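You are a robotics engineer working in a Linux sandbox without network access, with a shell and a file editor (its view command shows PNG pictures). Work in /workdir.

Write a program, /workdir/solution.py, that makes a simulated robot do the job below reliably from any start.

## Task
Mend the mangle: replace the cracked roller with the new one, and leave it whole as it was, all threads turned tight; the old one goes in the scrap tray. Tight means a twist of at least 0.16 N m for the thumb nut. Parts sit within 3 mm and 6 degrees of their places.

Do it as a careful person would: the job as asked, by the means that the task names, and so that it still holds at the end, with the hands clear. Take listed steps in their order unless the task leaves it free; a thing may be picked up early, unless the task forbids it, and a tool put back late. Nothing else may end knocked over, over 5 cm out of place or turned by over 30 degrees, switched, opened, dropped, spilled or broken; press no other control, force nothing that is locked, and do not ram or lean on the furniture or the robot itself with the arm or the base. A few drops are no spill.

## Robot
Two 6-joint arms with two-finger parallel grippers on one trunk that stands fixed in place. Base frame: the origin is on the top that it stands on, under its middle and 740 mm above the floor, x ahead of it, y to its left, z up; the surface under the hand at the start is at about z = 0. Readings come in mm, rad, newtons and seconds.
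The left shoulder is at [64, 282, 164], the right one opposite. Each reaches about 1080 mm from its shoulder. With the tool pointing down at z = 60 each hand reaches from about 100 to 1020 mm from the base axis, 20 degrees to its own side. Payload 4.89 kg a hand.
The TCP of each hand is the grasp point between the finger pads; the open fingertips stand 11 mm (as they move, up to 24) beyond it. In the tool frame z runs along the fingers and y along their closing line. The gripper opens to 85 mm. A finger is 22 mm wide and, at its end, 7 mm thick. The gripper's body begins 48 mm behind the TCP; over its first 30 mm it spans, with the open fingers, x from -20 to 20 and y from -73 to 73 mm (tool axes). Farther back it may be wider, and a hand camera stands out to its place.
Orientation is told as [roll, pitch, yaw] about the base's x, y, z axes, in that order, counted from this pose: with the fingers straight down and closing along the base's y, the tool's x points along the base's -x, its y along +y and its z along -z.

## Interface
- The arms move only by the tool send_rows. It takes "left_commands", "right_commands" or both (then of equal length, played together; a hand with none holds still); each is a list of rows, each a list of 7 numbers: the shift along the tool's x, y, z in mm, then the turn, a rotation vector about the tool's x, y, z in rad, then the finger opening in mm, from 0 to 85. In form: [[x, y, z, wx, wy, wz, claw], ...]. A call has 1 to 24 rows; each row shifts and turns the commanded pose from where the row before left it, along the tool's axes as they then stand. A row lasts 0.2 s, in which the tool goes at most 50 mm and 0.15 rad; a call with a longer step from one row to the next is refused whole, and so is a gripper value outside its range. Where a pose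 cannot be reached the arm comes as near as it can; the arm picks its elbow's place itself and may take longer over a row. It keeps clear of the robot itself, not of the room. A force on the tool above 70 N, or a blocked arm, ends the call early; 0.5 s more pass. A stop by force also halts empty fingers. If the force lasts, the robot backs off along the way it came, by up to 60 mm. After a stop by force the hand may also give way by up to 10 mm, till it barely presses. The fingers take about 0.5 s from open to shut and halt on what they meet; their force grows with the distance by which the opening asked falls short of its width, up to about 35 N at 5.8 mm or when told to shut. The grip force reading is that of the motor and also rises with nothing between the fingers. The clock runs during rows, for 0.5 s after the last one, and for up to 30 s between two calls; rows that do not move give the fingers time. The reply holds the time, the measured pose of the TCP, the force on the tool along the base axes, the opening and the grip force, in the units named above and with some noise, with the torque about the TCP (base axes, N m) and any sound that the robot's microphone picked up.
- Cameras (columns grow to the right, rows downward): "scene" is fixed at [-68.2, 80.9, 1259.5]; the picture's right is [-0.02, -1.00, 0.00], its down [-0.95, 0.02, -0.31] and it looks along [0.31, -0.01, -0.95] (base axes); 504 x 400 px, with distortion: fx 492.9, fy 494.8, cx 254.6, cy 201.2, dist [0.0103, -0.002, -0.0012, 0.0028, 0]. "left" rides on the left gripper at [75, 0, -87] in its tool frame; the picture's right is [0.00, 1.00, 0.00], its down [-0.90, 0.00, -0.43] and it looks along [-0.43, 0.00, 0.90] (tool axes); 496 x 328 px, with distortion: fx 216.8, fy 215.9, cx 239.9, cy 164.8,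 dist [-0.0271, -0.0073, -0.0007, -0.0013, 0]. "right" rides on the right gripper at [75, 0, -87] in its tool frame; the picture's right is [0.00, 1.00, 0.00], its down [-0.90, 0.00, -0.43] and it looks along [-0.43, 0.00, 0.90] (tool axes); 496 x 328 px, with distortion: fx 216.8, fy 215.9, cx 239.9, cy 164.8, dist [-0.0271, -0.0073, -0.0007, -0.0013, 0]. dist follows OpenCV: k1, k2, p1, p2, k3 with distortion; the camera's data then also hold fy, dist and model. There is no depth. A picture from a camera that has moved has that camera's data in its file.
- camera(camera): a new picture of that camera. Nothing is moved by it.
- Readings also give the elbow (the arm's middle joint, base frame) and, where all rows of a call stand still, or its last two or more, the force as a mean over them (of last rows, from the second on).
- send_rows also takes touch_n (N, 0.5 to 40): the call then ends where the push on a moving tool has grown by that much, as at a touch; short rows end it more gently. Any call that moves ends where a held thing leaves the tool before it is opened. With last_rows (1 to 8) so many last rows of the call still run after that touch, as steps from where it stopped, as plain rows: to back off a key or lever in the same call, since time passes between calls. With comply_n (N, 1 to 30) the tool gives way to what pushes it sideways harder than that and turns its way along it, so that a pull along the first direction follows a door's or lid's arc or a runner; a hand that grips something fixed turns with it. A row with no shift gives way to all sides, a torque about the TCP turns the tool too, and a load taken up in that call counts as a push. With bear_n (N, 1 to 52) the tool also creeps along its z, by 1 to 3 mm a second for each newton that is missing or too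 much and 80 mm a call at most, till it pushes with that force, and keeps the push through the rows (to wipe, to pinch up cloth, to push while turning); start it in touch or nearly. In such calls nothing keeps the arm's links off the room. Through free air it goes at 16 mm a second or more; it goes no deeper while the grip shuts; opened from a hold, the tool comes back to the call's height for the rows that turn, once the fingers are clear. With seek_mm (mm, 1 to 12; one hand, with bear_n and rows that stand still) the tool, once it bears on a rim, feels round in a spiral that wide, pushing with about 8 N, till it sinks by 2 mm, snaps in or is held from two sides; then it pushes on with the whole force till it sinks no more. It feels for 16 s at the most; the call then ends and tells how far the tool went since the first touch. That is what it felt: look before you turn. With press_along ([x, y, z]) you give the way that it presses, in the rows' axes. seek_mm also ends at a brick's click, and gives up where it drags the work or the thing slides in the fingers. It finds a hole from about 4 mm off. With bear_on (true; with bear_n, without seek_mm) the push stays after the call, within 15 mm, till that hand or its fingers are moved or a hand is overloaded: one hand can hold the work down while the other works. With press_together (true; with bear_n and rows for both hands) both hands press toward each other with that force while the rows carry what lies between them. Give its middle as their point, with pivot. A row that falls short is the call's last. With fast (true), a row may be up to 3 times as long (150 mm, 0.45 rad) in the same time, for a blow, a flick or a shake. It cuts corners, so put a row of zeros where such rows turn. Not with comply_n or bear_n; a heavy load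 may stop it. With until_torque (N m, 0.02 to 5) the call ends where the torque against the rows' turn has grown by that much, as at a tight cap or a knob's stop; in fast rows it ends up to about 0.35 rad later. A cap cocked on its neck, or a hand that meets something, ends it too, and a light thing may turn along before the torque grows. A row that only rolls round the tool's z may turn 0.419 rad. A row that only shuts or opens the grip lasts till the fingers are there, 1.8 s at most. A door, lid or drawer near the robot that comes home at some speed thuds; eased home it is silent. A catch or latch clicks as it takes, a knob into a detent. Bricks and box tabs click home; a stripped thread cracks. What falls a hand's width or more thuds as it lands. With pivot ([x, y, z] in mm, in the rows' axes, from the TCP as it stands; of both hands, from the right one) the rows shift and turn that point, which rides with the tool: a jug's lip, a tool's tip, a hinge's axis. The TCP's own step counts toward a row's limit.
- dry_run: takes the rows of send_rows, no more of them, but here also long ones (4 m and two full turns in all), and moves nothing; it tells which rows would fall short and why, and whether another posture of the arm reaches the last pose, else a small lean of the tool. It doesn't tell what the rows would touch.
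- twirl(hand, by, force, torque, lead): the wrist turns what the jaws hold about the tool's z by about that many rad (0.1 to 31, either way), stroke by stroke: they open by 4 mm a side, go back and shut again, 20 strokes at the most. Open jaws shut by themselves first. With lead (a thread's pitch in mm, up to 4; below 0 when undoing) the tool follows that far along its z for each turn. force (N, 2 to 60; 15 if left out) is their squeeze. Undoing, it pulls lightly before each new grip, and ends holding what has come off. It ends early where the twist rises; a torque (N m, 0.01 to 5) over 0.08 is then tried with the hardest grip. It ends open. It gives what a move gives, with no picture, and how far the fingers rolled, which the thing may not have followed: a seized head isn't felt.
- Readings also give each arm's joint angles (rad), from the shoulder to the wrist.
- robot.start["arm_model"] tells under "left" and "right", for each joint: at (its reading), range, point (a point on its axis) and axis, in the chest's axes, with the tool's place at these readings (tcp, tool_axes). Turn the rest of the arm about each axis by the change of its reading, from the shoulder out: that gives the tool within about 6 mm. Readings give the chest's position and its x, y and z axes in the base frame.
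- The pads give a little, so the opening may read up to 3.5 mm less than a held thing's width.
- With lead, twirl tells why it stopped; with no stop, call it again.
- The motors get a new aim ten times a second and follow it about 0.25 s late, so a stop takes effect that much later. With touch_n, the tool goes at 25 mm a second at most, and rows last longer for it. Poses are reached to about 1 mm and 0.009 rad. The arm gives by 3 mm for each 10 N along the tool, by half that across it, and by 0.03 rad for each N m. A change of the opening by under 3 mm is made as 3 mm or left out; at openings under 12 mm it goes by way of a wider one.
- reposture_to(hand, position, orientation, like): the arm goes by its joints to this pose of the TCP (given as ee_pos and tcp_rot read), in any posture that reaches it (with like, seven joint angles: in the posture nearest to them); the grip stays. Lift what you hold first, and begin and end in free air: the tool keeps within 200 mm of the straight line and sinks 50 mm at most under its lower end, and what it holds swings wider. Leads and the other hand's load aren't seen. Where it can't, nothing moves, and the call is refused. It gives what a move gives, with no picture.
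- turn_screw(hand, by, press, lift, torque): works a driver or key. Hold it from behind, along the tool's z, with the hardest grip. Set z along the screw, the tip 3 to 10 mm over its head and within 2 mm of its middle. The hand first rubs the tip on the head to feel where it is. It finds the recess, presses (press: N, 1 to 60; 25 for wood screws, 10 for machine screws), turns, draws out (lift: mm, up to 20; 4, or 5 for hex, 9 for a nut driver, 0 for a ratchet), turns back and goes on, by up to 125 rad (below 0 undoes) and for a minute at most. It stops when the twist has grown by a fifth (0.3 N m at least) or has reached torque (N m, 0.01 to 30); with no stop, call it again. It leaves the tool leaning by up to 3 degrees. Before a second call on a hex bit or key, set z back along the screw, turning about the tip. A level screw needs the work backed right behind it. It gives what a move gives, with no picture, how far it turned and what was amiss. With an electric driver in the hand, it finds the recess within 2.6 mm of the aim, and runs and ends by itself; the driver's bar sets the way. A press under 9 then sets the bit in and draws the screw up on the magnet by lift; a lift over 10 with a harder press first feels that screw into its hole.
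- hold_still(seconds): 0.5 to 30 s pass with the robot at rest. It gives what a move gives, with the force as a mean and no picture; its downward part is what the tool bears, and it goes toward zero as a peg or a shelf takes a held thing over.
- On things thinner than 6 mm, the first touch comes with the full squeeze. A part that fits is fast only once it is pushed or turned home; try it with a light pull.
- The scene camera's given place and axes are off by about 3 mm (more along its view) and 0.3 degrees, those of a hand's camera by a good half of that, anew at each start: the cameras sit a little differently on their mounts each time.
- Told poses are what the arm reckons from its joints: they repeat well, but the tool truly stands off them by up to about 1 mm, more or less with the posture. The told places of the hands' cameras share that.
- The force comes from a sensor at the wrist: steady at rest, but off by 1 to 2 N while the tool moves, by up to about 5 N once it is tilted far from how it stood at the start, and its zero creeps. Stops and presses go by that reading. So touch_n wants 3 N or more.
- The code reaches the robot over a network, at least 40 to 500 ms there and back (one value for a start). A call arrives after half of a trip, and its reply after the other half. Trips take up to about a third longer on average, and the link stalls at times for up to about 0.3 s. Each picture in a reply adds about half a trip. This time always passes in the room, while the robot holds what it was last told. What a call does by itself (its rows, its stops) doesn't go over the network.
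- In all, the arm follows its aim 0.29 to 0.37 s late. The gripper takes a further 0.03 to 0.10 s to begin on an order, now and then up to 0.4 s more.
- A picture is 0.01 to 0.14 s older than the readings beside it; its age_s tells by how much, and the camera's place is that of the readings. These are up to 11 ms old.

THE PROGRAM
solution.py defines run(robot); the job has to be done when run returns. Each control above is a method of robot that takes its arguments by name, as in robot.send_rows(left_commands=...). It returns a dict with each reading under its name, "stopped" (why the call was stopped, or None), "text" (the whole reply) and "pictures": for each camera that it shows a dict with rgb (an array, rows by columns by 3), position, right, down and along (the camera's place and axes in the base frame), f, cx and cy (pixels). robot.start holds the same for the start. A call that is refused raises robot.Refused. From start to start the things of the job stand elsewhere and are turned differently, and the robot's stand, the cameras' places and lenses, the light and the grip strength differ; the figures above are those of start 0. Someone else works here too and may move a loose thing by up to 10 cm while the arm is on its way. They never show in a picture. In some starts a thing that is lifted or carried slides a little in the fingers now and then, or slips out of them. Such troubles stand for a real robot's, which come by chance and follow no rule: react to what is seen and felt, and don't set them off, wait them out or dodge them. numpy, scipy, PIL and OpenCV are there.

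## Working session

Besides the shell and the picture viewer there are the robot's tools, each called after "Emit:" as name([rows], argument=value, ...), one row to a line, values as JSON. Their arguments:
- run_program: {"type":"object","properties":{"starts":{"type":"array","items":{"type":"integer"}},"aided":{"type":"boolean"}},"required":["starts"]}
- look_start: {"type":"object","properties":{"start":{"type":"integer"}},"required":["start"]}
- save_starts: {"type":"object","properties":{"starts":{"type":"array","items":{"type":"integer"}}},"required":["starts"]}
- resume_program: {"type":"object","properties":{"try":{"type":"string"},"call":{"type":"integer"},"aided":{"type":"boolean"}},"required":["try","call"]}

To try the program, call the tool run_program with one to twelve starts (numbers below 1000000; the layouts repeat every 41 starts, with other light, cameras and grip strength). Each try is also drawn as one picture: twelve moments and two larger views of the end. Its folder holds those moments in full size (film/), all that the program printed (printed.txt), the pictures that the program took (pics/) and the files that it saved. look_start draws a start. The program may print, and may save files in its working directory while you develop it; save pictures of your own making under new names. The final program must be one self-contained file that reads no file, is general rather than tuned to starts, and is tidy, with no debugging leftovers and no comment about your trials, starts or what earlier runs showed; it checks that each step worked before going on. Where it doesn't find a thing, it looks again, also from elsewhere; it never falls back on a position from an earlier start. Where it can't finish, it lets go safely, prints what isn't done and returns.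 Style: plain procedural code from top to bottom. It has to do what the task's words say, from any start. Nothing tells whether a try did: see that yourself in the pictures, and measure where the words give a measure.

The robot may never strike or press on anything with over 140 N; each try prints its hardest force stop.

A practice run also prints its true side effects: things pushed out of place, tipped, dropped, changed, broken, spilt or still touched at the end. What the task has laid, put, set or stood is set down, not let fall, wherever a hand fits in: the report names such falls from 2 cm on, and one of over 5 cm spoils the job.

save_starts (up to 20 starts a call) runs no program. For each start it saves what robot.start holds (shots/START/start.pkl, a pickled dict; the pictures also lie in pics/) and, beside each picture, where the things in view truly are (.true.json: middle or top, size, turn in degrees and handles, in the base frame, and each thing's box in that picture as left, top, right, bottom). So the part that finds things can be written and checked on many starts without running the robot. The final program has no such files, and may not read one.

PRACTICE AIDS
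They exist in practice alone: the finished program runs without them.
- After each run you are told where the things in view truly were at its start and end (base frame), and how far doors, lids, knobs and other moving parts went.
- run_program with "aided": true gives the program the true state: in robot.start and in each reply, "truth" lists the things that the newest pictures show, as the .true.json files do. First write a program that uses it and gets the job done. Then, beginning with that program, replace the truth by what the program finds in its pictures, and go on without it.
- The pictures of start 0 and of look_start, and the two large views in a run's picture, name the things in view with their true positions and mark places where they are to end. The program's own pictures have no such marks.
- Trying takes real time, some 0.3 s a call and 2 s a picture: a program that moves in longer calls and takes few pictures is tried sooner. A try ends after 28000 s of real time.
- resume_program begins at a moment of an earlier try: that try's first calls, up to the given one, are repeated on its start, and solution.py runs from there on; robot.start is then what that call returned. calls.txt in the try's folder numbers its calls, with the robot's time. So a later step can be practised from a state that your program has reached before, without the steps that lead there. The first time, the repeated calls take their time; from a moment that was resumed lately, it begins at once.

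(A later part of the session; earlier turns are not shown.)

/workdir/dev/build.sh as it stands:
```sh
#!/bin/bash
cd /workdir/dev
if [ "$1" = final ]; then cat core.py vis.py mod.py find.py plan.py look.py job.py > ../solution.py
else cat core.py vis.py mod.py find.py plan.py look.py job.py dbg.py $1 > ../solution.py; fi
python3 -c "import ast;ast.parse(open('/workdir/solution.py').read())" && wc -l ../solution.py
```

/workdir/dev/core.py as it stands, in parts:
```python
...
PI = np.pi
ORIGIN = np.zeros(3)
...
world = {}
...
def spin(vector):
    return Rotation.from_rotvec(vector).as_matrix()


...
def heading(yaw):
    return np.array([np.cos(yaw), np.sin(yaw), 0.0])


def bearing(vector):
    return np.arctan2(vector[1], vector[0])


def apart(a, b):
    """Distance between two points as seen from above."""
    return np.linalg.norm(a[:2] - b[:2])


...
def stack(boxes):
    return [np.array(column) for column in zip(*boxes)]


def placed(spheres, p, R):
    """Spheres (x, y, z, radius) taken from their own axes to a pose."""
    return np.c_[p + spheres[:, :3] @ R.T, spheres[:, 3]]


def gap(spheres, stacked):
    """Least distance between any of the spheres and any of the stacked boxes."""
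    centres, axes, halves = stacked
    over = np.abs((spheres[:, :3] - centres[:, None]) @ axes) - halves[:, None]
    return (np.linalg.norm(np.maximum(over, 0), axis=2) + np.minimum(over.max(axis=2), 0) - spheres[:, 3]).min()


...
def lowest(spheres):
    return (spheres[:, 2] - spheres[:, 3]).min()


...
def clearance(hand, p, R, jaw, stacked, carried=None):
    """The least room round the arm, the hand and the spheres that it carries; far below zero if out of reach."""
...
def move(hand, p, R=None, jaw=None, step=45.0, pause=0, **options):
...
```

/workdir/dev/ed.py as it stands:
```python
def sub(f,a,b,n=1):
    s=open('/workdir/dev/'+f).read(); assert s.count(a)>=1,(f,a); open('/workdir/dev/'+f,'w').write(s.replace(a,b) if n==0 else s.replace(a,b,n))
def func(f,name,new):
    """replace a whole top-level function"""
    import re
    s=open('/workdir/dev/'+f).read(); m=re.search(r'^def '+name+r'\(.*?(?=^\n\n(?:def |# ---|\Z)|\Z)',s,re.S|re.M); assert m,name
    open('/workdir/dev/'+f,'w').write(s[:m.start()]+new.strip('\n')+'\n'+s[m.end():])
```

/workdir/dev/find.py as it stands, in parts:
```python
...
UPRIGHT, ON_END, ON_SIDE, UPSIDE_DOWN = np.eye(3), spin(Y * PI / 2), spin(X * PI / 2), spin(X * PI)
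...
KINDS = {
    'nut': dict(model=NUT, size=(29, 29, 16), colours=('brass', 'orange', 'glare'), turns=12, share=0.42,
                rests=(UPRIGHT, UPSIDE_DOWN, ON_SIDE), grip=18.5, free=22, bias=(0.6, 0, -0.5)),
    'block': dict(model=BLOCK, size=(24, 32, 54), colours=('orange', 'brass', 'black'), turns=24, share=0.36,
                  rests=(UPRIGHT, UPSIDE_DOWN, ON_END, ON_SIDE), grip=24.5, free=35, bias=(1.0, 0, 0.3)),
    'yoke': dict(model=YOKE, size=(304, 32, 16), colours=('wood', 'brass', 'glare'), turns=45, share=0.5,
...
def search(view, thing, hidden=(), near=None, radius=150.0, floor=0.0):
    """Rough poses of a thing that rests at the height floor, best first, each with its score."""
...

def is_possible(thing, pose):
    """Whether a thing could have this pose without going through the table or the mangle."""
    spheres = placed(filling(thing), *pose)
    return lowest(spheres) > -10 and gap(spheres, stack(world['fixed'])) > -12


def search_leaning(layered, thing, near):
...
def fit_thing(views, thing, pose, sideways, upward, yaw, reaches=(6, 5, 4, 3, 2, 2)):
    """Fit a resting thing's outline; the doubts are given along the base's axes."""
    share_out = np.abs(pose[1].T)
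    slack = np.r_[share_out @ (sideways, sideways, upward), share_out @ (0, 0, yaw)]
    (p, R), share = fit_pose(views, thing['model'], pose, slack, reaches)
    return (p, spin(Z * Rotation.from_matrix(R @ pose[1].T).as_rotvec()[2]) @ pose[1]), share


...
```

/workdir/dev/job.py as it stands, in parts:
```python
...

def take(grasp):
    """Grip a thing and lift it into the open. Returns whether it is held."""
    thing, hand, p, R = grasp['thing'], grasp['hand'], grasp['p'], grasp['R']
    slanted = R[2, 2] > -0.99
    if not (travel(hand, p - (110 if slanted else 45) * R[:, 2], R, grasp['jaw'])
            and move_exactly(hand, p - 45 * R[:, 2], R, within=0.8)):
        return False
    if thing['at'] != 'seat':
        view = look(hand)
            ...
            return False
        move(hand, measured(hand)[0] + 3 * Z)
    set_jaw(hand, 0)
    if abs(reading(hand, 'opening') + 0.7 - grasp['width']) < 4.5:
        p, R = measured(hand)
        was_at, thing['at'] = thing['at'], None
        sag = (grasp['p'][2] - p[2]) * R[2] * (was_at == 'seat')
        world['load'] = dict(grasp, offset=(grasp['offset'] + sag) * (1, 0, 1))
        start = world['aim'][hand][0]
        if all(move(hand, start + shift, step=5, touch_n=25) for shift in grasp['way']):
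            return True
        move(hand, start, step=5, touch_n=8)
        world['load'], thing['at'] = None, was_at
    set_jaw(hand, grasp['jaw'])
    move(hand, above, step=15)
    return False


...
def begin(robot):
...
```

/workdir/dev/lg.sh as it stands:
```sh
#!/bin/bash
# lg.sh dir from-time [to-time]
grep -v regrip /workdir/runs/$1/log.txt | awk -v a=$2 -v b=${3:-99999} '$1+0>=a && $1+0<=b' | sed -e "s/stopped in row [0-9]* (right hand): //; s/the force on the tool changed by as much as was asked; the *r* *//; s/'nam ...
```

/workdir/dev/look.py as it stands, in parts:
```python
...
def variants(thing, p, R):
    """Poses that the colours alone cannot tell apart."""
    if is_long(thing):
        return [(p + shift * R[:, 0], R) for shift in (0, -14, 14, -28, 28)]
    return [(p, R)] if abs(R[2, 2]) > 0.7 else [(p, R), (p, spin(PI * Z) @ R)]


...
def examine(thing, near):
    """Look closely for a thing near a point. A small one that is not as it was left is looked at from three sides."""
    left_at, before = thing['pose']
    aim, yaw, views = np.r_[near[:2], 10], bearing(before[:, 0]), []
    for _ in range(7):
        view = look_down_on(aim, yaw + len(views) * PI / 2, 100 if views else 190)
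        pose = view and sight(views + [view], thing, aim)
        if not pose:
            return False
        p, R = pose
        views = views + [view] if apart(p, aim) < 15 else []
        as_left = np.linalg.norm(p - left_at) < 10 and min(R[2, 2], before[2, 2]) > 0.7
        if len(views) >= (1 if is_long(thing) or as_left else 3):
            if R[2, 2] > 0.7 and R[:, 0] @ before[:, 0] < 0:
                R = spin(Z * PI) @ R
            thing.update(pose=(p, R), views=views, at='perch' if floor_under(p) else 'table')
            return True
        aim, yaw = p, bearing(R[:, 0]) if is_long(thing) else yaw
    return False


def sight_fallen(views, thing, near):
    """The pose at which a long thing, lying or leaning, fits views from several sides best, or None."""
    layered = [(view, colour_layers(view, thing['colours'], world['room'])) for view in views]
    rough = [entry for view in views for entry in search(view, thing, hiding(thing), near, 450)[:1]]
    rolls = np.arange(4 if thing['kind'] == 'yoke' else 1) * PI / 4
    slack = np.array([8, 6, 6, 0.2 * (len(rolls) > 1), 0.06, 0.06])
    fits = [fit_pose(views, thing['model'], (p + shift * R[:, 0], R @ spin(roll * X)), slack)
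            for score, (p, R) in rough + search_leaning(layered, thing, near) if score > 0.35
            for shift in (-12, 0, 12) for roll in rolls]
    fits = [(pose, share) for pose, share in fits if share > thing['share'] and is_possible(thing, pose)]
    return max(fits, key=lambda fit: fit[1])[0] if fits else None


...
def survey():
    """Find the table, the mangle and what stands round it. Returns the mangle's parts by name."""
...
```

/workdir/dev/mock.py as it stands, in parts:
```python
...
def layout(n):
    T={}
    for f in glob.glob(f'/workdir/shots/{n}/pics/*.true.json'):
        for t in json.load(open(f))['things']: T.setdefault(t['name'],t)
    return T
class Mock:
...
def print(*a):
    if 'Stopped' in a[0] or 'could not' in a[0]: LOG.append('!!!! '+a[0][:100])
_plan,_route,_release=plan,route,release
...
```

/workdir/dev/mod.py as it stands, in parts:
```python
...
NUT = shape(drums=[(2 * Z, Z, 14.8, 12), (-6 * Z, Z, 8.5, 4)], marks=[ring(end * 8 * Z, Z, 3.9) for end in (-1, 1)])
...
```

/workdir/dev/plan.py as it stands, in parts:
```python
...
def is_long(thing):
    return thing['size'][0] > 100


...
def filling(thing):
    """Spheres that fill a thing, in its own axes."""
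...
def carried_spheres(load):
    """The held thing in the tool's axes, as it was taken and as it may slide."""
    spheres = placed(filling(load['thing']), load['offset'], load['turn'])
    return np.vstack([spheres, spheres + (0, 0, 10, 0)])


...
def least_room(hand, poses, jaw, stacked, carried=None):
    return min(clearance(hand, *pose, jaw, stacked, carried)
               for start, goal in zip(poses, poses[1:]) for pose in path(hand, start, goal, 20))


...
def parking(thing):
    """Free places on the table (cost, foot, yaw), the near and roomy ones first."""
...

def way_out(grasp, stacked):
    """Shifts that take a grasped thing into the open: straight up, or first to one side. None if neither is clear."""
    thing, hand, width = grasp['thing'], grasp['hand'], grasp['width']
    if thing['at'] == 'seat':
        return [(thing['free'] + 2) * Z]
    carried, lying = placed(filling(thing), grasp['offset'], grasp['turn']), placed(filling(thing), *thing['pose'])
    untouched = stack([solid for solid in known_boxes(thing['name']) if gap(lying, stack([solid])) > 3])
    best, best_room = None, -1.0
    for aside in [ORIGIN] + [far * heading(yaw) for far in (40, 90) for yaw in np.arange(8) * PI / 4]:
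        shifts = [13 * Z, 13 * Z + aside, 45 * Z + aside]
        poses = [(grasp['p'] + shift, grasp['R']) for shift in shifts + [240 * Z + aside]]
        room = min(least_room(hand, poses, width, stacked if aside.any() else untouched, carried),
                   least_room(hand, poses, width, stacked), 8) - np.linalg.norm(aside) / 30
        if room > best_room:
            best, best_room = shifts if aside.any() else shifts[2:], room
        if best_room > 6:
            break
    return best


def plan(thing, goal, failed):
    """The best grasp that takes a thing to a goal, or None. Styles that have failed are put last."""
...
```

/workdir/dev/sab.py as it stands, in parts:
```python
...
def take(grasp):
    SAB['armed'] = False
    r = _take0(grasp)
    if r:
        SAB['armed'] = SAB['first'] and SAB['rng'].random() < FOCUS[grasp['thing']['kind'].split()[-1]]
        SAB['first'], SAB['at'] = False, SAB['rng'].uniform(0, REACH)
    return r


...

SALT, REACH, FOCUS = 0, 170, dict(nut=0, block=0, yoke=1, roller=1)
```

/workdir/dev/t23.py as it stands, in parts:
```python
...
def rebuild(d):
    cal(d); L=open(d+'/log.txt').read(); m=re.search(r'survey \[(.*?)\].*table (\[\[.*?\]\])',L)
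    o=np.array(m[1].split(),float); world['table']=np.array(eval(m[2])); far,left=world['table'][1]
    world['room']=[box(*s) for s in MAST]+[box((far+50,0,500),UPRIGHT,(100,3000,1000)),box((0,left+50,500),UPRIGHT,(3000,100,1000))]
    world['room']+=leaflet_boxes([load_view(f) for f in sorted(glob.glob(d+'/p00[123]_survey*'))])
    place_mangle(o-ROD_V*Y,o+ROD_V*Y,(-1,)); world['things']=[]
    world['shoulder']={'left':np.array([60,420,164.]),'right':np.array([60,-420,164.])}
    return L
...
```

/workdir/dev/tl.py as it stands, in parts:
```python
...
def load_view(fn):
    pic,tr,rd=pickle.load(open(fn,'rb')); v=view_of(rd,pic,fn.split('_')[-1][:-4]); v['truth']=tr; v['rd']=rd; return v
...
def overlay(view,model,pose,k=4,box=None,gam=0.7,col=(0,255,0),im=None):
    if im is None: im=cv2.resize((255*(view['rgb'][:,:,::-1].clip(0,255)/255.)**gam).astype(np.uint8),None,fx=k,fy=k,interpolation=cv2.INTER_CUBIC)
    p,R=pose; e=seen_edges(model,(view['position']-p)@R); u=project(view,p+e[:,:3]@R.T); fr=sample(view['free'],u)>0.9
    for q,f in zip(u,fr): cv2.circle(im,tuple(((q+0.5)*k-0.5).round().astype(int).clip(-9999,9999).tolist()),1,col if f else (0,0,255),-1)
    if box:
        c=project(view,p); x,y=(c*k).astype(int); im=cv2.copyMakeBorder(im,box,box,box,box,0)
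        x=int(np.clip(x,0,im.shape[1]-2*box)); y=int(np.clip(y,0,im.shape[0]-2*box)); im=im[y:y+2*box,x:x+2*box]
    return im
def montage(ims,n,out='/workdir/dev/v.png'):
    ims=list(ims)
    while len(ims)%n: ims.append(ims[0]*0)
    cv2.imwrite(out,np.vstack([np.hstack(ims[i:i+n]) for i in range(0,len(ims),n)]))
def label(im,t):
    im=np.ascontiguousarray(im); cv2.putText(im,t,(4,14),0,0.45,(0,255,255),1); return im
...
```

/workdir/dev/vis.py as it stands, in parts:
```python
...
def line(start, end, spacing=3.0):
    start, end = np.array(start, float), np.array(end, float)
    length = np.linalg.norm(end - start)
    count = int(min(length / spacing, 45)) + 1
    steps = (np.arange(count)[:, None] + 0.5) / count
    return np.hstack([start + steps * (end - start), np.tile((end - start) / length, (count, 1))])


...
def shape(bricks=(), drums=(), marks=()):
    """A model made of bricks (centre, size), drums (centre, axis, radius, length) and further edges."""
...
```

```bash
cd /workdir/dev && python3 - <<'E'
from ed import *
func('find.py','is_possible','''
def is_possible(thing, pose):
    """Whether a thing could have this pose without going through the table or the mangle."""
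    spheres = placed(filling(thing), *pose)
    return lowest(spheres) > -10 and gap(spheres * (1, 1, 1, 0), stack(world['fixed'])) > -10
''')
sub('look.py','''        p, R = pose
        if apart(p, near) < 90:
''','''        p, R = pose
        if np.linalg.norm(p - thing['seat'][0]) < 7:
            thing.update(pose=thing['seat'], at='seat')
            return True
        if apart(p, near) < 90:
''')
func('plan.py','way_out','''
def way_out(grasp, stacked):
    """Shifts that take a grasped thing into the open: straight up, or first to one side. None if neither is clear."""
    thing, hand, width = grasp['thing'], grasp['hand'], grasp['width']
    if thing['at'] == 'seat':
        return [(thing['free'] + 2) * Z]
    touching = max(0, 4 - gap(placed(filling(thing), *thing['pose']), stacked))
    core = placed(filling(thing) - (0, 0, 0, touching), grasp['offset'], grasp['turn'])
    best, best_room = None, 0.0
    for aside in [ORIGIN] + [far * heading(yaw) for far in (40, 90) for yaw in np.arange(8) * PI / 4]:
        shifts = [13 * Z, 13 * Z + aside, 45 * Z + aside]
        poses = [(grasp['p'] + shift, grasp['R']) for shift in shifts + [240 * Z + aside]]
        room = min(clearance(hand, *poses[-1], width, stacked, carried_spheres(grasp)) - 9, 8)
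        if room > best_room:
            room = min(room, least_room(hand, poses, width, stacked, core)) - np.linalg.norm(aside) / 45
        if room > best_room:
            best, best_room = shifts if aside.any() else shifts[2:], room
        if best_room > 6:
            break
    return best
''')
E
cat > t26.py <<'E'
import sys; __name__='x'
exec(open('mock.py').read())
import builtins
def case(n,name,p,yaw,rest=UPRIGHT,slope=0):
    global T,LOG,PARK
    T=layout(n); LOG=[]; PARK=[]; m=Mock(n); begin(m); things=survey(); th=things[name]
    gone={'nut':0,'yoke':2,'block':3,'roller':5}[name.split()[-1]]
    for k in ['the right nut','the left nut','the yoke','the right block','the left block'][:gone]:
        t=things[k]; c,foot,y=parking(t)[0]; t.update(at='table',pose=(foot+t['size'][2]/2*Z,spin(Z*y)))
    if name=='the new roller': things['the cracked roller'].update(at='tray',pose=(world['tray']['pose'][0]+10*Z,UPRIGHT))
    th.update(at='table',pose=(np.array(p,float),spin(Z*np.radians(yaw))@spin(Y*slope)@rest)); t0=time.time(); g=_plan(th,'table',[])
    builtins.print(n,name,p,yaw,g and (g['hand'],g['p'],Rotation.from_matrix(g['R']@np.diag([-1.,1,-1])).as_euler('xyz',degrees=True),g['offset'],g['way'][-1]),f'{time.time()-t0:.0f}s',flush=True)
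    return th
if len(sys.argv)==1:
    case(3,'the new roller',(125.5,-57.6,21),131); th=case(6,'the new roller',(73.7,42.4,21),84); case(8,'the new roller',(716,14,21),98)
    case(6,'the new roller',(67,-38,21),100);case(10,'the cracked roller',(30,-188,21),40); case(0,'the cracked roller',(136,181,21),40)
E
OMP_NUM_THREADS=1 python3 t26.py
```

```text
3 the new roller (125.5, -57.6, 21) 131 ('right', array([126., -58.,  29.]), array([  0.,   0., 131.]), array([0., 0., 8.]), array([40.,  0., 45.])) 0s
6 the new roller (73.7, 42.4, 21) 84 ('right', array([78., 80., 29.]), array([ 0., 20., 84.]), array([33., -0., 20.]), array([40.,  0., 45.])) 1s
8 the new roller (716, 14, 21) 98 ('left', array([694.,  11.,  41.]), array([ 49.,   0., -82.]), array([ 0.,  0., 30.]), array([-28.,  28.,  45.])) 1s
6 the new roller (67, -38, 21) 100 ('left', array([ 74., -75.,  29.]), array([ -0.,  20., -80.]), array([33., -0., 20.]), array([40.,  0., 45.])) 1s
10 the cracked roller (30, -188, 21) 40 ('right', array([  29., -187.,   29.]), array([-11.,   0.,  40.]), array([-0.,  0.,  8.]), array([ 0.,  0., 45.])) 0s
0 the cracked roller (136, 181, 21) 40 ('right', array([109., 159.,  29.]), array([ 0.,  0., 40.]), array([-35.,   0.,   8.]), array([ 0.,  0., 45.])) 2s
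```

```bash
cd /workdir/dev && python3 - <<'E'
from ed import *
sub('job.py','''def take(grasp):''','''def lift(grasp):
    """Lift a gripped thing into the open, a leaning one by its lower end first. Returns whether it came free."""
    hand, thing = grasp['hand'], grasp['thing']
    (p, R), axis = world['aim'][hand], thing['pose'][1][:, 0]
    slope = np.clip(axis[2], -0.15, 0.15) * is_long(thing)
    raised, eased = p + abs(slope) * thing['size'][0] / 2 * Z, spin(slope * heading(bearing(axis) + PI / 2)) @ R
    shifts = [ORIGIN] + grasp['way'] if abs(slope) > 0.02 else grasp['way']
    if all(move(hand, raised + shift, eased, step=5, touch_n=25) for shift in shifts):
        return True
    move(hand, p, R, step=5, touch_n=8)
    return False


def take(grasp):''')
sub('job.py','''        start = world['aim'][hand][0]
        if all(move(hand, start + shift, step=5, touch_n=25) for shift in grasp['way']):
            return True
        move(hand, start, step=5, touch_n=8)
''','''        if lift(grasp):
            return True
''')
sub('sab.py',"SALT, REACH, FOCUS = 0, 170, dict(nut=0, block=0, yoke=1, roller=1)","SALT, REACH, FOCUS = 0, 8, dict(nut=0.5, block=0.5, yoke=1, roller=1)")
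sub('sab.py',"SAB['rng'].uniform(0, REACH)","SAB['rng'].uniform(2, REACH)")
E
./build.sh sab.py; (OMP_NUM_THREADS=1 python3 mock.py $(seq 0 2 40) > o0.txt 2>&1 & OMP_NUM_THREADS=1 python3 mock.py $(seq 1 2 39) > o1.txt 2>&1; wait); cat o0.txt o1.txt | grep -c rows; grep -h '!!!!\|Error' o0.txt o1.txt | cut -c1-300; grep -ho "way\[[^]]*\]" o0.txt o1.txt | sort | uniq -c; ./build.sh
```

```text
1648 ../solution.py
41
     42 way[ 0.  0. 45.]
      1 way[ 0. 40. 45.]
      2 way[-40.   0.  45.]
1609 ../solution.py
```

Emit:
run_program(starts=[60,63,64,65,67,68,69,70,72,75,76,77], aided=true)

```text
start 60: the program ran to its end; ended at 1074 s after 518 calls; force stops 0; side effects: none; picture: runs/022_start60/film.png
truly, at the start (base frame, mm): new roller middle [387.0, 258.0, 21.0], turned -4.0 degrees; bearing block middle [348.0, 150.0, 166.0], turned -90.0 degrees; bearing block middle [348.0, -50.0, 166.0], turned -90.0 degrees; yoke bar middle [347.0, 50.0, 201.0], turned -90.0 degrees; thumb nut middle [348.0, 187.0, 217.0], turned -90.0 degrees; thumb nut middle [348.0, -87.0, 217.0], turned -90.0 degrees; cracked roller middle [349.0, 50.0, 130.0], turned -90.0 degrees; scrap top [368.0, -295.0, 4.0], turned -90.0 degrees; mangle leaflet middle [659.0, 354.0, 133.0], turned -86.0 degrees; cranked lower roller middle [348.0, 31.0, 84.0], turned to 0.0 degrees (shut 0.0, open 360.0)
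truly, at the end (base frame, mm): new roller middle [349.0, 51.0, 130.0], turned 90.0 degrees; bearing block middle [348.0, 149.0, 166.0], turned -90.0 degrees; yoke bar middle [348.0, 50.0, 201.0], turned -90.0 degrees; thumb nut middle [348.0, 187.0, 217.0], turned 82.0 degrees; cracked roller middle [369.0, -299.0, 25.0], turned 180.0 degrees; scrap top [368.0, -295.0, 4.0], turned -90.0 degrees
truly, parts that move: cranked lower roller turns from 0 (shut) to 360 (open) degrees: 0 at the start, 0 to 0.3 on the way, 0.3 at the end
the right nut is tight at 0.54 N m
the left nut is tight at 0.59 N m
The mangle is mended.

start 63: the program ran to its end; ended at 1050 s after 485 calls; force stops 0; side effects: none; picture: runs/022_start63/film.png
truly, at the start (base frame, mm): new roller middle [271.0, 258.0, 21.0], turned 174.0 degrees; bearing block middle [348.0, 150.0, 166.0], turned -90.0 degrees; bearing block middle [348.0, -50.0, 166.0], turned -90.0 degrees; yoke bar middle [347.0, 50.0, 201.0], turned -90.0 degrees; thumb nut middle [348.0, 187.0, 217.0], turned -90.0 degrees; thumb nut middle [348.0, -87.0, 217.0], turned -90.0 degrees; cracked roller middle [349.0, 50.0, 130.0], turned -90.0 degrees; scrap top [368.0, -295.0, 4.0], turned -90.0 degrees; cranked lower roller middle [348.0, 31.0, 84.0], turned to 0.0 degrees (shut 0.0, open 360.0)
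truly, at the end (base frame, mm): new roller middle [347.0, 50.0, 130.0], turned -90.0 degrees; bearing block middle [349.0, 150.0, 166.0], turned -90.0 degrees; bearing block middle [349.0, -50.0, 166.0], turned -90.0 degrees; yoke bar middle [348.0, 50.0, 201.0], turned -90.0 degrees; thumb nut middle [348.0, 187.0, 217.0], turned -115.0 degrees; thumb nut middle [348.0, -87.0, 217.0], turned 38.0 degrees; cracked roller middle [368.0, -300.0, 25.0], turned 180.0 degrees; scrap top [368.0, -295.0, 4.0], turned -90.0 degrees
truly, parts that move: cranked lower roller turns from 0 (shut) to 360 (open) degrees: 0 at the start, 0 to 0 on the way, 0 at the end
the right nut is tight at 0.45 N m
the left nut is tight at 0.52 N m
The mangle is mended.

start 64: the program ran to its end; ended at 1001 s after 532 calls; force stops 0; side effects: none; picture: runs/022_start64/film.png
truly, at the start (base frame, mm): new roller middle [344.0, 265.0, 21.0], turned 155.0 degrees; bearing block middle [348.0, 150.0, 166.0], turned -90.0 degrees; bearing block middle [348.0, -50.0, 166.0], turned -90.0 degrees; yoke bar middle [347.0, 50.0, 201.0], turned -90.0 degrees; thumb nut middle [348.0, 187.0, 217.0], turned -90.0 degrees; thumb nut middle [348.0, -87.0, 217.0], turned -90.0 degrees; cracked roller middle [349.0, 50.0, 130.0], turned -90.0 degrees; scrap top [368.0, -295.0, 4.0], turned -90.0 degrees; cranked lower roller middle [348.0, 31.0, 84.0], turned to 0.0 degrees (shut 0.0, open 360.0); mangle leaflet middle [620.0, 462.0, 133.0], turned -95.0 degrees; scrap tray middle [368.0, -295.0, 15.0], turned -90.0 degrees; roller cradle middle [358.0, 380.0, 13.0], turned 0.0 degrees
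truly, at the end (base frame, mm): new roller middle [348.0, 51.0, 130.0], turned -90.0 degrees; bearing block middle [347.0, 150.0, 166.0], turned -90.0 degrees; yoke bar middle [348.0, 50.0, 201.0], turned -90.0 degrees; thumb nut middle [348.0, 187.0, 217.0], turned 67.0 degrees; cracked roller middle [369.0, -289.0, 25.0], turned -180.0 degrees; scrap top [368.0, -295.0, 4.0], turned -90.0 degrees
truly, parts that move: cranked lower roller turns from 0 (shut) to 360 (open) degrees: 0 at the start, -0.6 to 0 on the way, -0.6 at the end
DROPPED the left block
the right nut is tight at 0.63 N m
the left nut is tight at 0.46 N m
The mangle is mended.

start 65: the program ran to its end; ended at 993 s after 492 calls; force stops 0; side effects: none; picture: runs/022_start65/film.png
truly, at the start (base frame, mm): new roller middle [422.0, 295.0, 21.0], turned -173.0 degrees; bearing block middle [348.0, 150.0, 166.0], turned -90.0 degrees; bearing block middle [348.0, -50.0, 166.0], turned -90.0 degrees; yoke bar middle [347.0, 50.0, 201.0], turned -90.0 degrees; thumb nut middle [348.0, 187.0, 217.0], turned -90.0 degrees; thumb nut middle [348.0, -87.0, 217.0], turned -90.0 degrees; cracked roller middle [349.0, 50.0, 130.0], turned -90.0 degrees; scrap top [368.0, -295.0, 4.0], turned -90.0 degrees; cranked lower roller middle [348.0, 31.0, 84.0], turned to 0.0 degrees (shut 0.0, open 360.0)
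truly, at the end (base frame, mm): new roller middle [347.0, 51.0, 130.0], turned -90.0 degrees; bearing block middle [348.0, 150.0, 166.0], turned -90.0 degrees; bearing block middle [347.0, -50.0, 166.0], turned -90.0 degrees; yoke bar middle [347.0, 50.0, 201.0], turned -90.0 degrees; thumb nut middle [348.0, 187.0, 217.0], turned 66.0 degrees; thumb nut middle [348.0, -87.0, 217.0], turned 47.0 degrees; cracked roller middle [369.0, -301.0, 25.0], turned 179.0 degrees; scrap top [368.0, -295.0, 4.0], turned -90.0 degrees
truly, parts that move: cranked lower roller turns from 0 (shut) to 360 (open) degrees: 0 at the start, 0 to 0.3 on the way, 0.3 at the end
the right nut is tight at 0.50 N m
the left nut is tight at 0.44 N m
The mangle is mended.

start 67: the program ran to its end; ended at 977 s after 503 calls; force stops 0; side effects: none; picture: runs/022_start67/film.png
truly, at the start (base frame, mm): new roller middle [352.0, 316.0, 36.0], turned -14.0 degrees; bearing block middle [348.0, 150.0, 166.0], turned -90.0 degrees; bearing block middle [348.0, -50.0, 166.0], turned -90.0 degrees; yoke bar middle [348.0, 50.0, 201.0], turned -90.0 degrees; thumb nut middle [348.0, 187.0, 217.0], turned -90.0 degrees; thumb nut middle [348.0, -87.0, 217.0], turned -90.0 degrees; cracked roller middle [348.0, 50.0, 130.0], turned -90.0 degrees; scrap top [368.0, -295.0, 4.0], turned -90.0 degrees; mangle leaflet middle [651.0, 436.0, 133.0], turned -84.0 degrees
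truly, at the end (base frame, mm): new roller middle [349.0, 50.0, 130.0], turned 90.0 degrees; bearing block middle [347.0, 149.0, 166.0], turned -90.0 degrees; bearing block middle [347.0, -49.0, 166.0], turned -90.0 degrees; yoke bar middle [348.0, 49.0, 201.0], turned -90.0 degrees; thumb nut middle [348.0, 187.0, 217.0], turned -88.0 degrees; thumb nut middle [348.0, -87.0, 217.0], turned -125.0 degrees; cracked roller middle [368.0, -298.0, 25.0], turned 179.0 degrees; scrap top [368.0, -295.0, 4.0], turned -90.0 degrees
truly, parts that move: cranked lower roller turns from 0 (shut) to 360 (open) degrees: 0 at the start, 0 to 0.5 on the way, 0.5 at the end
the right nut is tight at 0.66 N m
the left nut is tight at 0.53 N m
The mangle is mended.

start 68: the program ran to its end; ended at 1086 s after 493 calls; force stops 0; side effects: none; picture: runs/022_start68/film.png
truly, at the start (base frame, mm): new roller middle [442.0, 308.0, 36.0], turned 28.0 degrees; bearing block middle [348.0, 150.0, 166.0], turned -90.0 degrees; bearing block middle [348.0, -50.0, 166.0], turned -90.0 degrees; yoke bar middle [348.0, 50.0, 201.0], turned -90.0 degrees; thumb nut middle [348.0, 187.0, 217.0], turned -90.0 degrees; thumb nut middle [348.0, -87.0, 217.0], turned -90.0 degrees; cracked roller middle [348.0, 50.0, 130.0], turned -90.0 degrees; scrap top [368.0, -295.0, 4.0], turned -90.0 degrees; cranked lower roller middle [348.0, 31.0, 84.0], turned to 0.0 degrees (shut 0.0, open 360.0); mangle leaflet middle [664.0, 403.0, 133.0], turned -90.0 degrees
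truly, at the end (base frame, mm): new roller middle [349.0, 49.0, 130.0], turned -90.0 degrees; bearing block middle [347.0, 150.0, 166.0], turned -90.0 degrees; bearing block middle [347.0, -49.0, 166.0], turned -90.0 degrees; yoke bar middle [348.0, 50.0, 201.0], turned -90.0 degrees; thumb nut middle [348.0, 187.0, 217.0], turned 40.0 degrees; thumb nut middle [348.0, -87.0, 217.0], turned -137.0 degrees; cracked roller middle [370.0, -299.0, 25.0], turned -180.0 degrees; scrap top [368.0, -295.0, 4.0], turned -90.0 degrees
truly, parts that move: cranked lower roller turns from 0 (shut) to 360 (open) degrees: 0 at the start, 0 to 0.4 on the way, 0.4 at the end
the right nut is tight at 0.54 N m
the left nut is tight at 0.45 N m
The mangle is mended.

start 69: the program ran to its end; ended at 1154 s after 588 calls; force stops 0; side effects: none; picture: runs/022_start69/film.png
truly, at the start (base frame, mm): new roller middle [274.0, 246.0, 21.0], turned 16.0 degrees; bearing block middle [348.0, 150.0, 166.0], turned -90.0 degrees; bearing block middle [348.0, -50.0, 166.0], turned -90.0 degrees; yoke bar middle [347.0, 50.0, 201.0], turned -90.0 degrees; thumb nut middle [348.0, 187.0, 217.0], turned -90.0 degrees; thumb nut middle [348.0, -87.0, 217.0], turned -90.0 degrees; cracked roller middle [349.0, 50.0, 130.0], turned -90.0 degrees; scrap top [368.0, -295.0, 4.0], turned -90.0 degrees; mangle leaflet middle [595.0, 332.0, 133.0], turned -87.0 degrees; cranked lower roller middle [348.0, 31.0, 84.0], turned to 0.0 degrees (shut 0.0, open 360.0)
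truly, at the end (base frame, mm): new roller middle [348.0, 50.0, 130.0], turned -90.0 degrees; bearing block middle [349.0, 150.0, 166.0], turned -90.0 degrees; bearing block middle [349.0, -50.0, 166.0], turned -90.0 degrees; yoke bar middle [348.0, 51.0, 201.0], turned -90.0 degrees; thumb nut middle [499.0, 31.0, 8.0], turned 68.0 degrees; thumb nut middle [499.0, -88.0, 14.0], turned 0.0 degrees; cracked roller middle [367.0, -299.0, 25.0], turned 180.0 degrees; scrap top [369.0, -295.0, 4.0], turned -90.0 degrees; mangle leaflet middle [595.0, 332.0, 133.0], turned -87.0 degrees
truly, parts that move: cranked lower roller turns from 0 (shut) to 360 (open) degrees: 0 at the start, 0 to 0.4 on the way, 0.4 at the end
DROPPED the right nut
Stopped: the right nut is not to be found. Not done: the right nut (seat), the right nut (tightened), the left nut (seat), the left nut (tightened)

start 70: the program ran to its end; ended at 1160 s after 539 calls; force stops 0; side effects: none; picture: runs/022_start70/film.png
truly, at the start (base frame, mm): new roller middle [335.0, 369.0, 21.0], turned 5.0 degrees; bearing block middle [298.0, 50.0, 166.0], turned -90.0 degrees; bearing block middle [298.0, -150.0, 166.0], turned -90.0 degrees; yoke bar middle [297.0, -50.0, 201.0], turned -90.0 degrees; thumb nut middle [298.0, 87.0, 217.0], turned -90.0 degrees; thumb nut middle [298.0, -187.0, 217.0], turned -90.0 degrees; cracked roller middle [299.0, -50.0, 130.0], turned -90.0 degrees; scrap top [318.0, -395.0, 4.0], turned -90.0 degrees; mangle leaflet middle [610.0, 285.0, 133.0], turned -83.0 degrees
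truly, at the end (base frame, mm): new roller middle [297.0, -50.0, 130.0], turned 90.0 degrees; bearing block middle [299.0, 50.0, 166.0], turned -90.0 degrees; bearing block middle [299.0, -150.0, 166.0], turned -90.0 degrees; yoke bar middle [298.0, -51.0, 201.0], turned -90.0 degrees; thumb nut middle [298.0, 87.0, 217.0], turned -98.0 degrees; thumb nut middle [298.0, -187.0, 217.0], turned 55.0 degrees; cracked roller middle [316.0, -389.0, 25.0], turned 0.0 degrees; scrap top [318.0, -395.0, 4.0], turned -90.0 degrees
truly, parts that move: cranked lower roller turns from 0 (shut) to 360 (open) degrees: 0 at the start, 0 to 0.3 on the way, 0.3 at the end
DROPPED the new roller
the right nut is tight at 0.66 N m
the left nut is tight at 0.61 N m
The mangle is mended.

start 72: the program ran to its end; ended at 1037 s after 473 calls; force stops 0; side effects: none; picture: runs/022_start72/film.png
truly, at the start (base frame, mm): new roller middle [479.0, 154.0, 21.0], turned -91.0 degrees; bearing block middle [248.0, 250.0, 166.0], turned -90.0 degrees; bearing block middle [248.0, 50.0, 166.0], turned -90.0 degrees; yoke bar middle [247.0, 150.0, 201.0], turned -90.0 degrees; thumb nut middle [248.0, 287.0, 217.0], turned -90.0 degrees; thumb nut middle [248.0, 13.0, 217.0], turned -90.0 degrees; cracked roller middle [249.0, 150.0, 130.0], turned -90.0 degrees; scrap top [268.0, -195.0, 4.0], turned -90.0 degrees; mangle leaflet middle [531.0, 491.0, 133.0], turned -100.0 degrees; cranked lower roller middle [248.0, 131.0, 84.0], turned to 0.0 degrees (shut 0.0, open 360.0)
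truly, at the end (base frame, mm): new roller middle [247.0, 150.0, 130.0], turned 90.0 degrees; bearing block middle [247.0, 250.0, 166.0], turned -90.0 degrees; bearing block middle [247.0, 50.0, 166.0], turned -90.0 degrees; yoke bar middle [247.0, 151.0, 201.0], turned -90.0 degrees; thumb nut middle [248.0, 287.0, 217.0], turned -122.0 degrees; thumb nut middle [248.0, 13.0, 217.0], turned -160.0 degrees; cracked roller middle [269.0, -200.0, 25.0], turned -180.0 degrees; scrap top [268.0, -195.0, 4.0], turned -90.0 degrees
truly, parts that move: cranked lower roller turns from 0 (shut) to 360 (open) degrees: 0 at the start, 0 to 0 on the way, 0 at the end
the right nut is tight at 0.62 N m
the left nut is tight at 0.58 N m
The mangle is mended.

start 75: the program ran to its end; ended at 997 s after 494 calls; force stops 0; side effects: none; picture: runs/022_start75/film.png
truly, at the start (base frame, mm): new roller middle [249.0, 240.0, 36.0], turned 6.0 degrees; bearing block middle [298.0, 100.0, 166.0], turned -90.0 degrees; bearing block middle [298.0, -100.0, 166.0], turned -90.0 degrees; yoke bar middle [298.0, 0.0, 201.0], turned -90.0 degrees; thumb nut middle [298.0, 137.0, 217.0], turned -90.0 degrees; thumb nut middle [298.0, -137.0, 217.0], turned -90.0 degrees; cracked roller middle [298.0, 0.0, 130.0], turned -90.0 degrees; scrap top [318.0, -345.0, 4.0], turned -90.0 degrees; cranked lower roller middle [298.0, -19.0, 84.0], turned to 0.0 degrees (shut 0.0, open 360.0)
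truly, at the end (base frame, mm): new roller middle [297.0, 1.0, 130.0], turned 90.0 degrees; bearing block middle [299.0, 100.0, 166.0], turned -90.0 degrees; bearing block middle [298.0, -99.0, 166.0], turned -90.0 degrees; yoke bar middle [298.0, -1.0, 201.0], turned -90.0 degrees; thumb nut middle [298.0, 137.0, 217.0], turned 57.0 degrees; thumb nut middle [298.0, -137.0, 217.0], turned -142.0 degrees; cracked roller middle [319.0, -349.0, 25.0], turned 179.0 degrees; scrap top [318.0, -345.0, 4.0], turned -90.0 degrees
truly, parts that move: cranked lower roller turns from 0 (shut) to 360 (open) degrees: 0 at the start, 0 to 0 on the way, 0 at the end
the right nut is tight at 0.51 N m
the left nut is tight at 0.57 N m
The mangle is mended.

start 76: the program ran to its end; ended at 1223 s after 484 calls; force stops 0; side effects: none; picture: runs/022_start76/film.png
truly, at the start (base frame, mm): new roller middle [305.0, 367.0, 21.0], turned -1.0 degrees; bearing block middle [298.0, 50.0, 166.0], turned -90.0 degrees; bearing block middle [298.0, -150.0, 166.0], turned -90.0 degrees; yoke bar middle [297.0, -50.0, 201.0], turned -90.0 degrees; thumb nut middle [298.0, 87.0, 217.0], turned -90.0 degrees; thumb nut middle [298.0, -187.0, 217.0], turned -90.0 degrees; cracked roller middle [299.0, -50.0, 130.0], turned -90.0 degrees; scrap top [318.0, -395.0, 4.0], turned -90.0 degrees; cranked lower roller middle [298.0, -69.0, 84.0], turned to 0.0 degrees (shut 0.0, open 360.0)
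truly, at the end (base frame, mm): new roller middle [299.0, -50.0, 130.0], turned 90.0 degrees; bearing block middle [297.0, 50.0, 166.0], turned -90.0 degrees; bearing block middle [297.0, -150.0, 166.0], turned -90.0 degrees; yoke bar middle [297.0, -51.0, 201.0], turned -90.0 degrees; thumb nut middle [298.0, 87.0, 217.0], turned 53.0 degrees; thumb nut middle [298.0, -187.0, 217.0], turned -105.0 degrees; cracked roller middle [320.0, -389.0, 25.0], turned 0.0 degrees; scrap top [319.0, -395.0, 4.0], turned -90.0 degrees
truly, parts that move: cranked lower roller turns from 0 (shut) to 360 (open) degrees: 0 at the start, 0 to 0.1 on the way, 0.1 at the end
the right nut is tight at 0.53 N m
the left nut is tight at 0.44 N m
The mangle is mended.

start 77: the program ran to its end; ended at 1053 s after 534 calls; force stops 0; side effects: none; picture: runs/022_start77/film.png
truly, at the start (base frame, mm): new roller middle [273.0, 233.0, 21.0], turned -171.0 degrees; bearing block middle [298.0, 100.0, 166.0], turned -90.0 degrees; bearing block middle [298.0, -100.0, 166.0], turned -90.0 degrees; yoke bar middle [297.0, 0.0, 201.0], turned -90.0 degrees; thumb nut middle [298.0, 137.0, 217.0], turned -90.0 degrees; thumb nut middle [298.0, -137.0, 217.0], turned -90.0 degrees; cracked roller middle [299.0, 0.0, 130.0], turned -90.0 degrees; scrap top [318.0, -345.0, 4.0], turned -90.0 degrees; cranked lower roller middle [298.0, -19.0, 84.0], turned to 0.0 degrees (shut 0.0, open 360.0)
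truly, at the end (base frame, mm): new roller middle [297.0, 0.0, 130.0], turned -90.0 degrees; bearing block middle [299.0, 101.0, 166.0], turned -90.0 degrees; bearing block middle [299.0, -100.0, 166.0], turned -90.0 degrees; yoke bar middle [298.0, 0.0, 201.0], turned -90.0 degrees; thumb nut middle [298.0, 137.0, 217.0], turned -160.0 degrees; thumb nut middle [298.0, -137.0, 217.0], turned -104.0 degrees; cracked roller middle [315.0, -341.0, 25.0], turned -180.0 degrees; scrap top [318.0, -345.0, 4.0], turned -90.0 degrees
truly, parts that move: cranked lower roller turns from 0 (shut) to 360 (open) degrees: 0 at the start, -0.9 to 0.2 on the way, -0.9 at the end
DROPPED the cracked roller
the right nut is tight at 0.43 N m
the left nut is tight at 0.49 N m
The mangle is mended.
```

```bash
cd /workdir/dev && t=$(grep DROPPED ../runs/022_start69/log.txt | tail -1 | cut -d' ' -f1); W=200 ./lg.sh 022_start69 $((t-40)) | grep -v TEXT | head -40; ls ../runs/022_start69/*.pkl | tail -42 | xargs -n1 basename | tr '\n' ' '
```

```text
695 STOP {'touch_n': 8} [348.5, 50.2, 228] [0, -0.004, 1.565] F[-0.2, 0, 1.1] op 31.8 
695 hold p25 yoke [ 0. 0.2 18.5] tilt [-0. 0.6 0.1] err [ 0.7 -0.3 -0.5]
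699 STOP {'bear_n': 10, 'seek_mm': 4} it sank and bears again, or is held from two sides; com r [347.8, 49.7, 219.5] [0.007, 0, 1.569] F[-0.9, -0.6, 6.2] op 31.8 
699 fit_in True [-1. -0.3 0. ]
702 == bring right nut seat
709 sight p26 x1 right nut [ 230.7 -147.5 10. ] -> [ 230.8 -147.3 8. ] yaw 142.5 z [0. 0. 1.] | err [ 0.8 0.7 -0. ] tyaw 66.0 tilt 0 0.3s
709 plan right nut seat right [ 230.8 -147.3 26.5] [ 0. 0. -7.5] jaw 45 off [ 0. 0. 18.5] way [[0, 0, 45]] 0.0s
726 STOP {'touch_n': 25} held thing left tool; commanded pose is now th r [230.2, -147.5, 71.4] [-0.004, 0.005, -0.136] F[-0.2, 0.4, 0.2] op 18.1 
728 DROPPED right nut r [231.1, -147.8, 26.6] [-0.004, 0.005, -0.136] F[0.1, -0.1, 0.8] op 0.0 
740 sight p28 x1 right nut [ 231. -147.9 10. ] -> [237.1 -96.5 8. ] yaw 97.0 z [0. 0. 1.] | err [ 0.1 -0.5 0. ] tyaw -69.0 tilt 180 0.3s
745 sight p29 x1 right nut [237.1 -96.5 8. ] -> [237.4 -96.1 8. ] yaw -70.1 z [0. 0. 1.] | err [ 0.4 -0.1 0. ] tyaw -69.0 tilt 180 0.3s
752 sight p30 x2 right nut [237.4 -96.1 8. ] -> [238.2 -95.7 8. ] yaw 60.0 z [0. 0. 1.] | err [1.2 0.3 0. ] tyaw -69.0 tilt 180 0.7s
759 sight p31 x3 right nut [238.2 -95.7 8. ] -> [238.1 -96.4 8. ] yaw -120.0 z [-0. 0. -1.] | err [ 1.1 -0.4 0. ] tyaw -69.0 tilt 180 1.1s
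759 plan right nut seat NONE 0.0s
759 plan right nut table right [226.4 -96.4 25.3] [ -0. -45. 0.] jaw 45 off [ 4. 0. 20.5] way [[0, 0, 45]] 0.1s
782 take p32 True [237.9 -96.3 8. ] yaw -120.0 z [-0. 0. -1.] | err [ 0.9 -0.3 -0. ] tyaw -69.0 tilt 180 r [226.2, -96.5, 69.8] [-0.005, -0.785, 0.007] F[0.7, 0.8, -0.6] op 28.1 
797 STOP {'touch_n': 5} [499.3, -71.3, 25.9] [0.004, 0.787, 1.571] F[0.4, 0.7, 2.7] op 28.1 
797 lay_down True [500. -88.4 14.5] [-0.8 -0.2 -0.2]
807 sight p33 x1 right nut [499.2 -88.6 10. ] -> None {'thumb nut', 'centre': [499, -88, 14], 'yaw': 0, 'tilt': 90, 'foot_top_z': [-6, 33]} 0.3s
823 sight p36 x1 right nut [499.2 -87.7 10. ] -> None {'thumb nut', 'centre': [499, -88, 14], 'yaw': 0, 'tilt': 90, 'foot_top_z': [-6, 33]} 0.3s
828 sight p37 x1 right nut [498.8 -83.6 10. ] -> None {'thumb nut', 'centre': [499, -88, 14], 'yaw': 0, 'tilt': 90, 'foot_top_z': [-6, 33]} 0.3s
916 route right [ 230.4 -640.6 400. ] [ 185.6 -142.2 200. ] [array([ 230.4, -640.6, 400. ]), array([ 337.2, -382.2, 296.3]), array([ 185.6, -142.2, 200. ])] 0.4s
926 sight p48 x1 right nut [ 185.6 -142.2 10. ] -> None {'thumb nut', 'centre': [499, -88, 14], 'yaw': 0, 'tilt': 90, 'foot_top_z': [-6, 33]} 0.2s
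979 sight p52 x1 right nut [120.3 234.5 10. ] -> None {'thumb nut', 'centre': [499, 31, 8], 'yaw': 68, 'tilt': 0, 'foot_top_z': [0, 16]} 0.1s
984 sight p53 x1 right nut [124.2 226.2 10. ] -> None {'thumb nut', 'centre': [499, 31, 8], 'yaw': 68, 'tilt': 0, 'foot_top_z': [0, 16]} 0.1s
1009 sight p56 x1 right nut [357.5 -18.4 10. ] -> None {'thumb nut', 'centre': [499, 31, 8], 'yaw': 68, 'tilt': 0, 'foot_top_z': [0, 16]} 0.4s
1014 sight p57 x1 right nut [357.9 42.7 10. ] -> [375.7 -69.1 26.5] yaw -170.9 z [-0.2 1. 0. ] | err [-123.3 18.9 12.5] tyaw 0.0 tilt 90 0.4s
1020 sight p58 x1 right nut [375.7 -69.1 26.5] -> [498.8 -89.2 14.5] yaw -0.2 z [-0. -1. 0.] | err [-0.2 -1.2 0.5] tyaw 0.0 tilt 90 0.4s
1026 sight p59 x1 right nut [498.8 -89.2 14.5] -> None {'thumb nut', 'centre': [499, -88, 14], 'yaw': 0, 'tilt': 90, 'foot_top_z': [-6, 33]} 0.3s
1034 sight p60 x1 right nut [358.6 15. 10. ] -> None {'thumb nut', 'centre': [499, 31, 8], 'yaw': 68, 'tilt': 0, 'foot_top_z': [0, 16]} 0.4s
1154 Stopped: right nut is not to be found. Not done: right nut (seat), right nut (tightened), left nut (seat), left nut (tightened)
p030_examine_right.pkl p031_examine_right.pkl p032_take_right.pkl p033_examine_right.pkl p034_tour_right.pkl p035_tour_right.pkl p036_examine_right.pkl p037_examine_right.pkl p038_tour_right.pkl p039_tour_right.pkl p040_tour_right.pkl p041_tour_right.pkl p042_tour_left.pkl p043_tour_left.pkl p044_tour_left.pkl p045_tour_right.pkl p046_tour_right.pkl p047_tour_right.pkl p048_examine_right.pkl p049_tour_left.pkl p050_tour_left.pkl p051_tour_left.pkl p052_examine_right.pkl p053_examine_right.pkl p054_tour_right.pkl p055_tour_right.pkl p056_examine_right.pkl p057_examine_right.pkl p058_examine_right.pkl p059_examine_right.pkl p060_examine_right.pkl p061_tour_right.pkl p062_tour_right.pkl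 p063_tour_right.pkl p064_tour_right.pkl p065_tour_left.pkl p066_tour_left.pkl p067_tour_left.pkl p068_tour_right.pkl p069_tour_right.pkl p070_tour_left.pkl p071_tour_left.pkl 
```

```bash
cd /workdir/dev && cat > t27.py <<'E'
exec(open('t23.py').read().split("if __name__=='__main__':\n  last")[0])
d='/workdir/runs/022_start69'; rebuild(d); th=dict(KINDS['nut'],kind='nut',name='n'); ims=[]
for k in (33,36,37,58,59):
    v=load_view(glob.glob(f'{d}/p{k:03d}_*')[0]); near=np.array([499,-88,14.]); out=[]
    for score,rough in search(v,th,(),near,30):
        for pose in variants(th,*rough):
            pose,share=fit_thing([v],th,pose,6,0,0.3); out.append((share,score,pose))
    out.sort(key=lambda o:-o[0])
    print(k,[(round(s,2),round(c,2),p[0].round(0).tolist(),p[1][:,2].round(1).tolist()) for s,c,p in out[:4]])
    ims.append(label(overlay(v,NUT,out[0][2],k=8,box=180,gam=1),str(k)))
    ims.append(overlay(v,shape(marks=[line((0,0,0),(0,0,0.1))]),out[0][2],k=8,box=180,gam=1))
montage(ims[::2]+ims[1::2],5)
E
python3 t27.py
```

```text
33 [(np.float64(0.35), np.float32(0.63), [499.0, -87.0, 15.0], [0.1, -1.0, 0.0]), (np.float64(0.3), np.float32(0.63), [499.0, -87.0, 15.0], [-0.1, 1.0, 0.0]), (np.float64(0.3), np.float32(0.57), [496.0, -90.0, 15.0], [0.7, -0.7, 0.0]), (np.float64(0.27), np.float32(0.49), [506.0, -90.0, 8.0], [-0.0, -0.0, -1.0])]
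36 [(np.float64(0.35), np.float32(0.61), [499.0, -87.0, 15.0], [0.1, -1.0, 0.0]), (np.float64(0.34), np.float32(0.47), [499.0, -87.0, 14.0], [-0.1, 1.0, 0.0]), (np.float64(0.34), np.float32(0.61), [499.0, -87.0, 14.0], [-0.1, 1.0, 0.0]), (np.float64(0.29), np.float32(0.47), [509.0, -86.0, 15.0], [0.1, -1.0, 0.0])]
37 [(np.float64(0.39), np.float32(0.55), [499.0, -87.0, 15.0], [0.1, -1.0, 0.0]), (np.float64(0.36), np.float32(0.55), [499.0, -87.0, 15.0], [-0.1, 1.0, 0.0]), (np.float64(0.26), np.float32(0.46), [505.0, -91.0, 8.0], [0.0, 0.0, 1.0]), (np.float64(0.25), np.float32(0.48), [498.0, -95.0, 15.0], [-0.9, 0.4, 0.0])]
58 [(np.float64(0.37), np.float32(0.93), [499.0, -89.0, 15.0], [-0.0, -1.0, 0.0]), (np.float64(0.37), np.float32(0.92), [499.0, -89.0, 15.0], [-0.0, -1.0, 0.0]), (np.float64(0.37), np.float32(0.91), [499.0, -89.0, 15.0], [-0.0, -1.0, 0.0]), (np.float64(0.29), np.float32(0.92), [498.0, -92.0, 14.0], [0.1, 1.0, 0.0])]
59 [(np.float64(0.35), np.float32(0.57), [499.0, -87.0, 15.0], [0.1, -1.0, 0.0]), (np.float64(0.3), np.float32(0.5), [497.0, -90.0, 14.0], [0.7, -0.7, 0.0]), (np.float64(0.27), np.float32(0.57), [499.0, -87.0, 15.0], [-0.1, 1.0, 0.0]), (np.float64(0.24), np.float32(0.5), [500.0, -89.0, 14.0], [-0.4, 0.9, 0.0])]
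```

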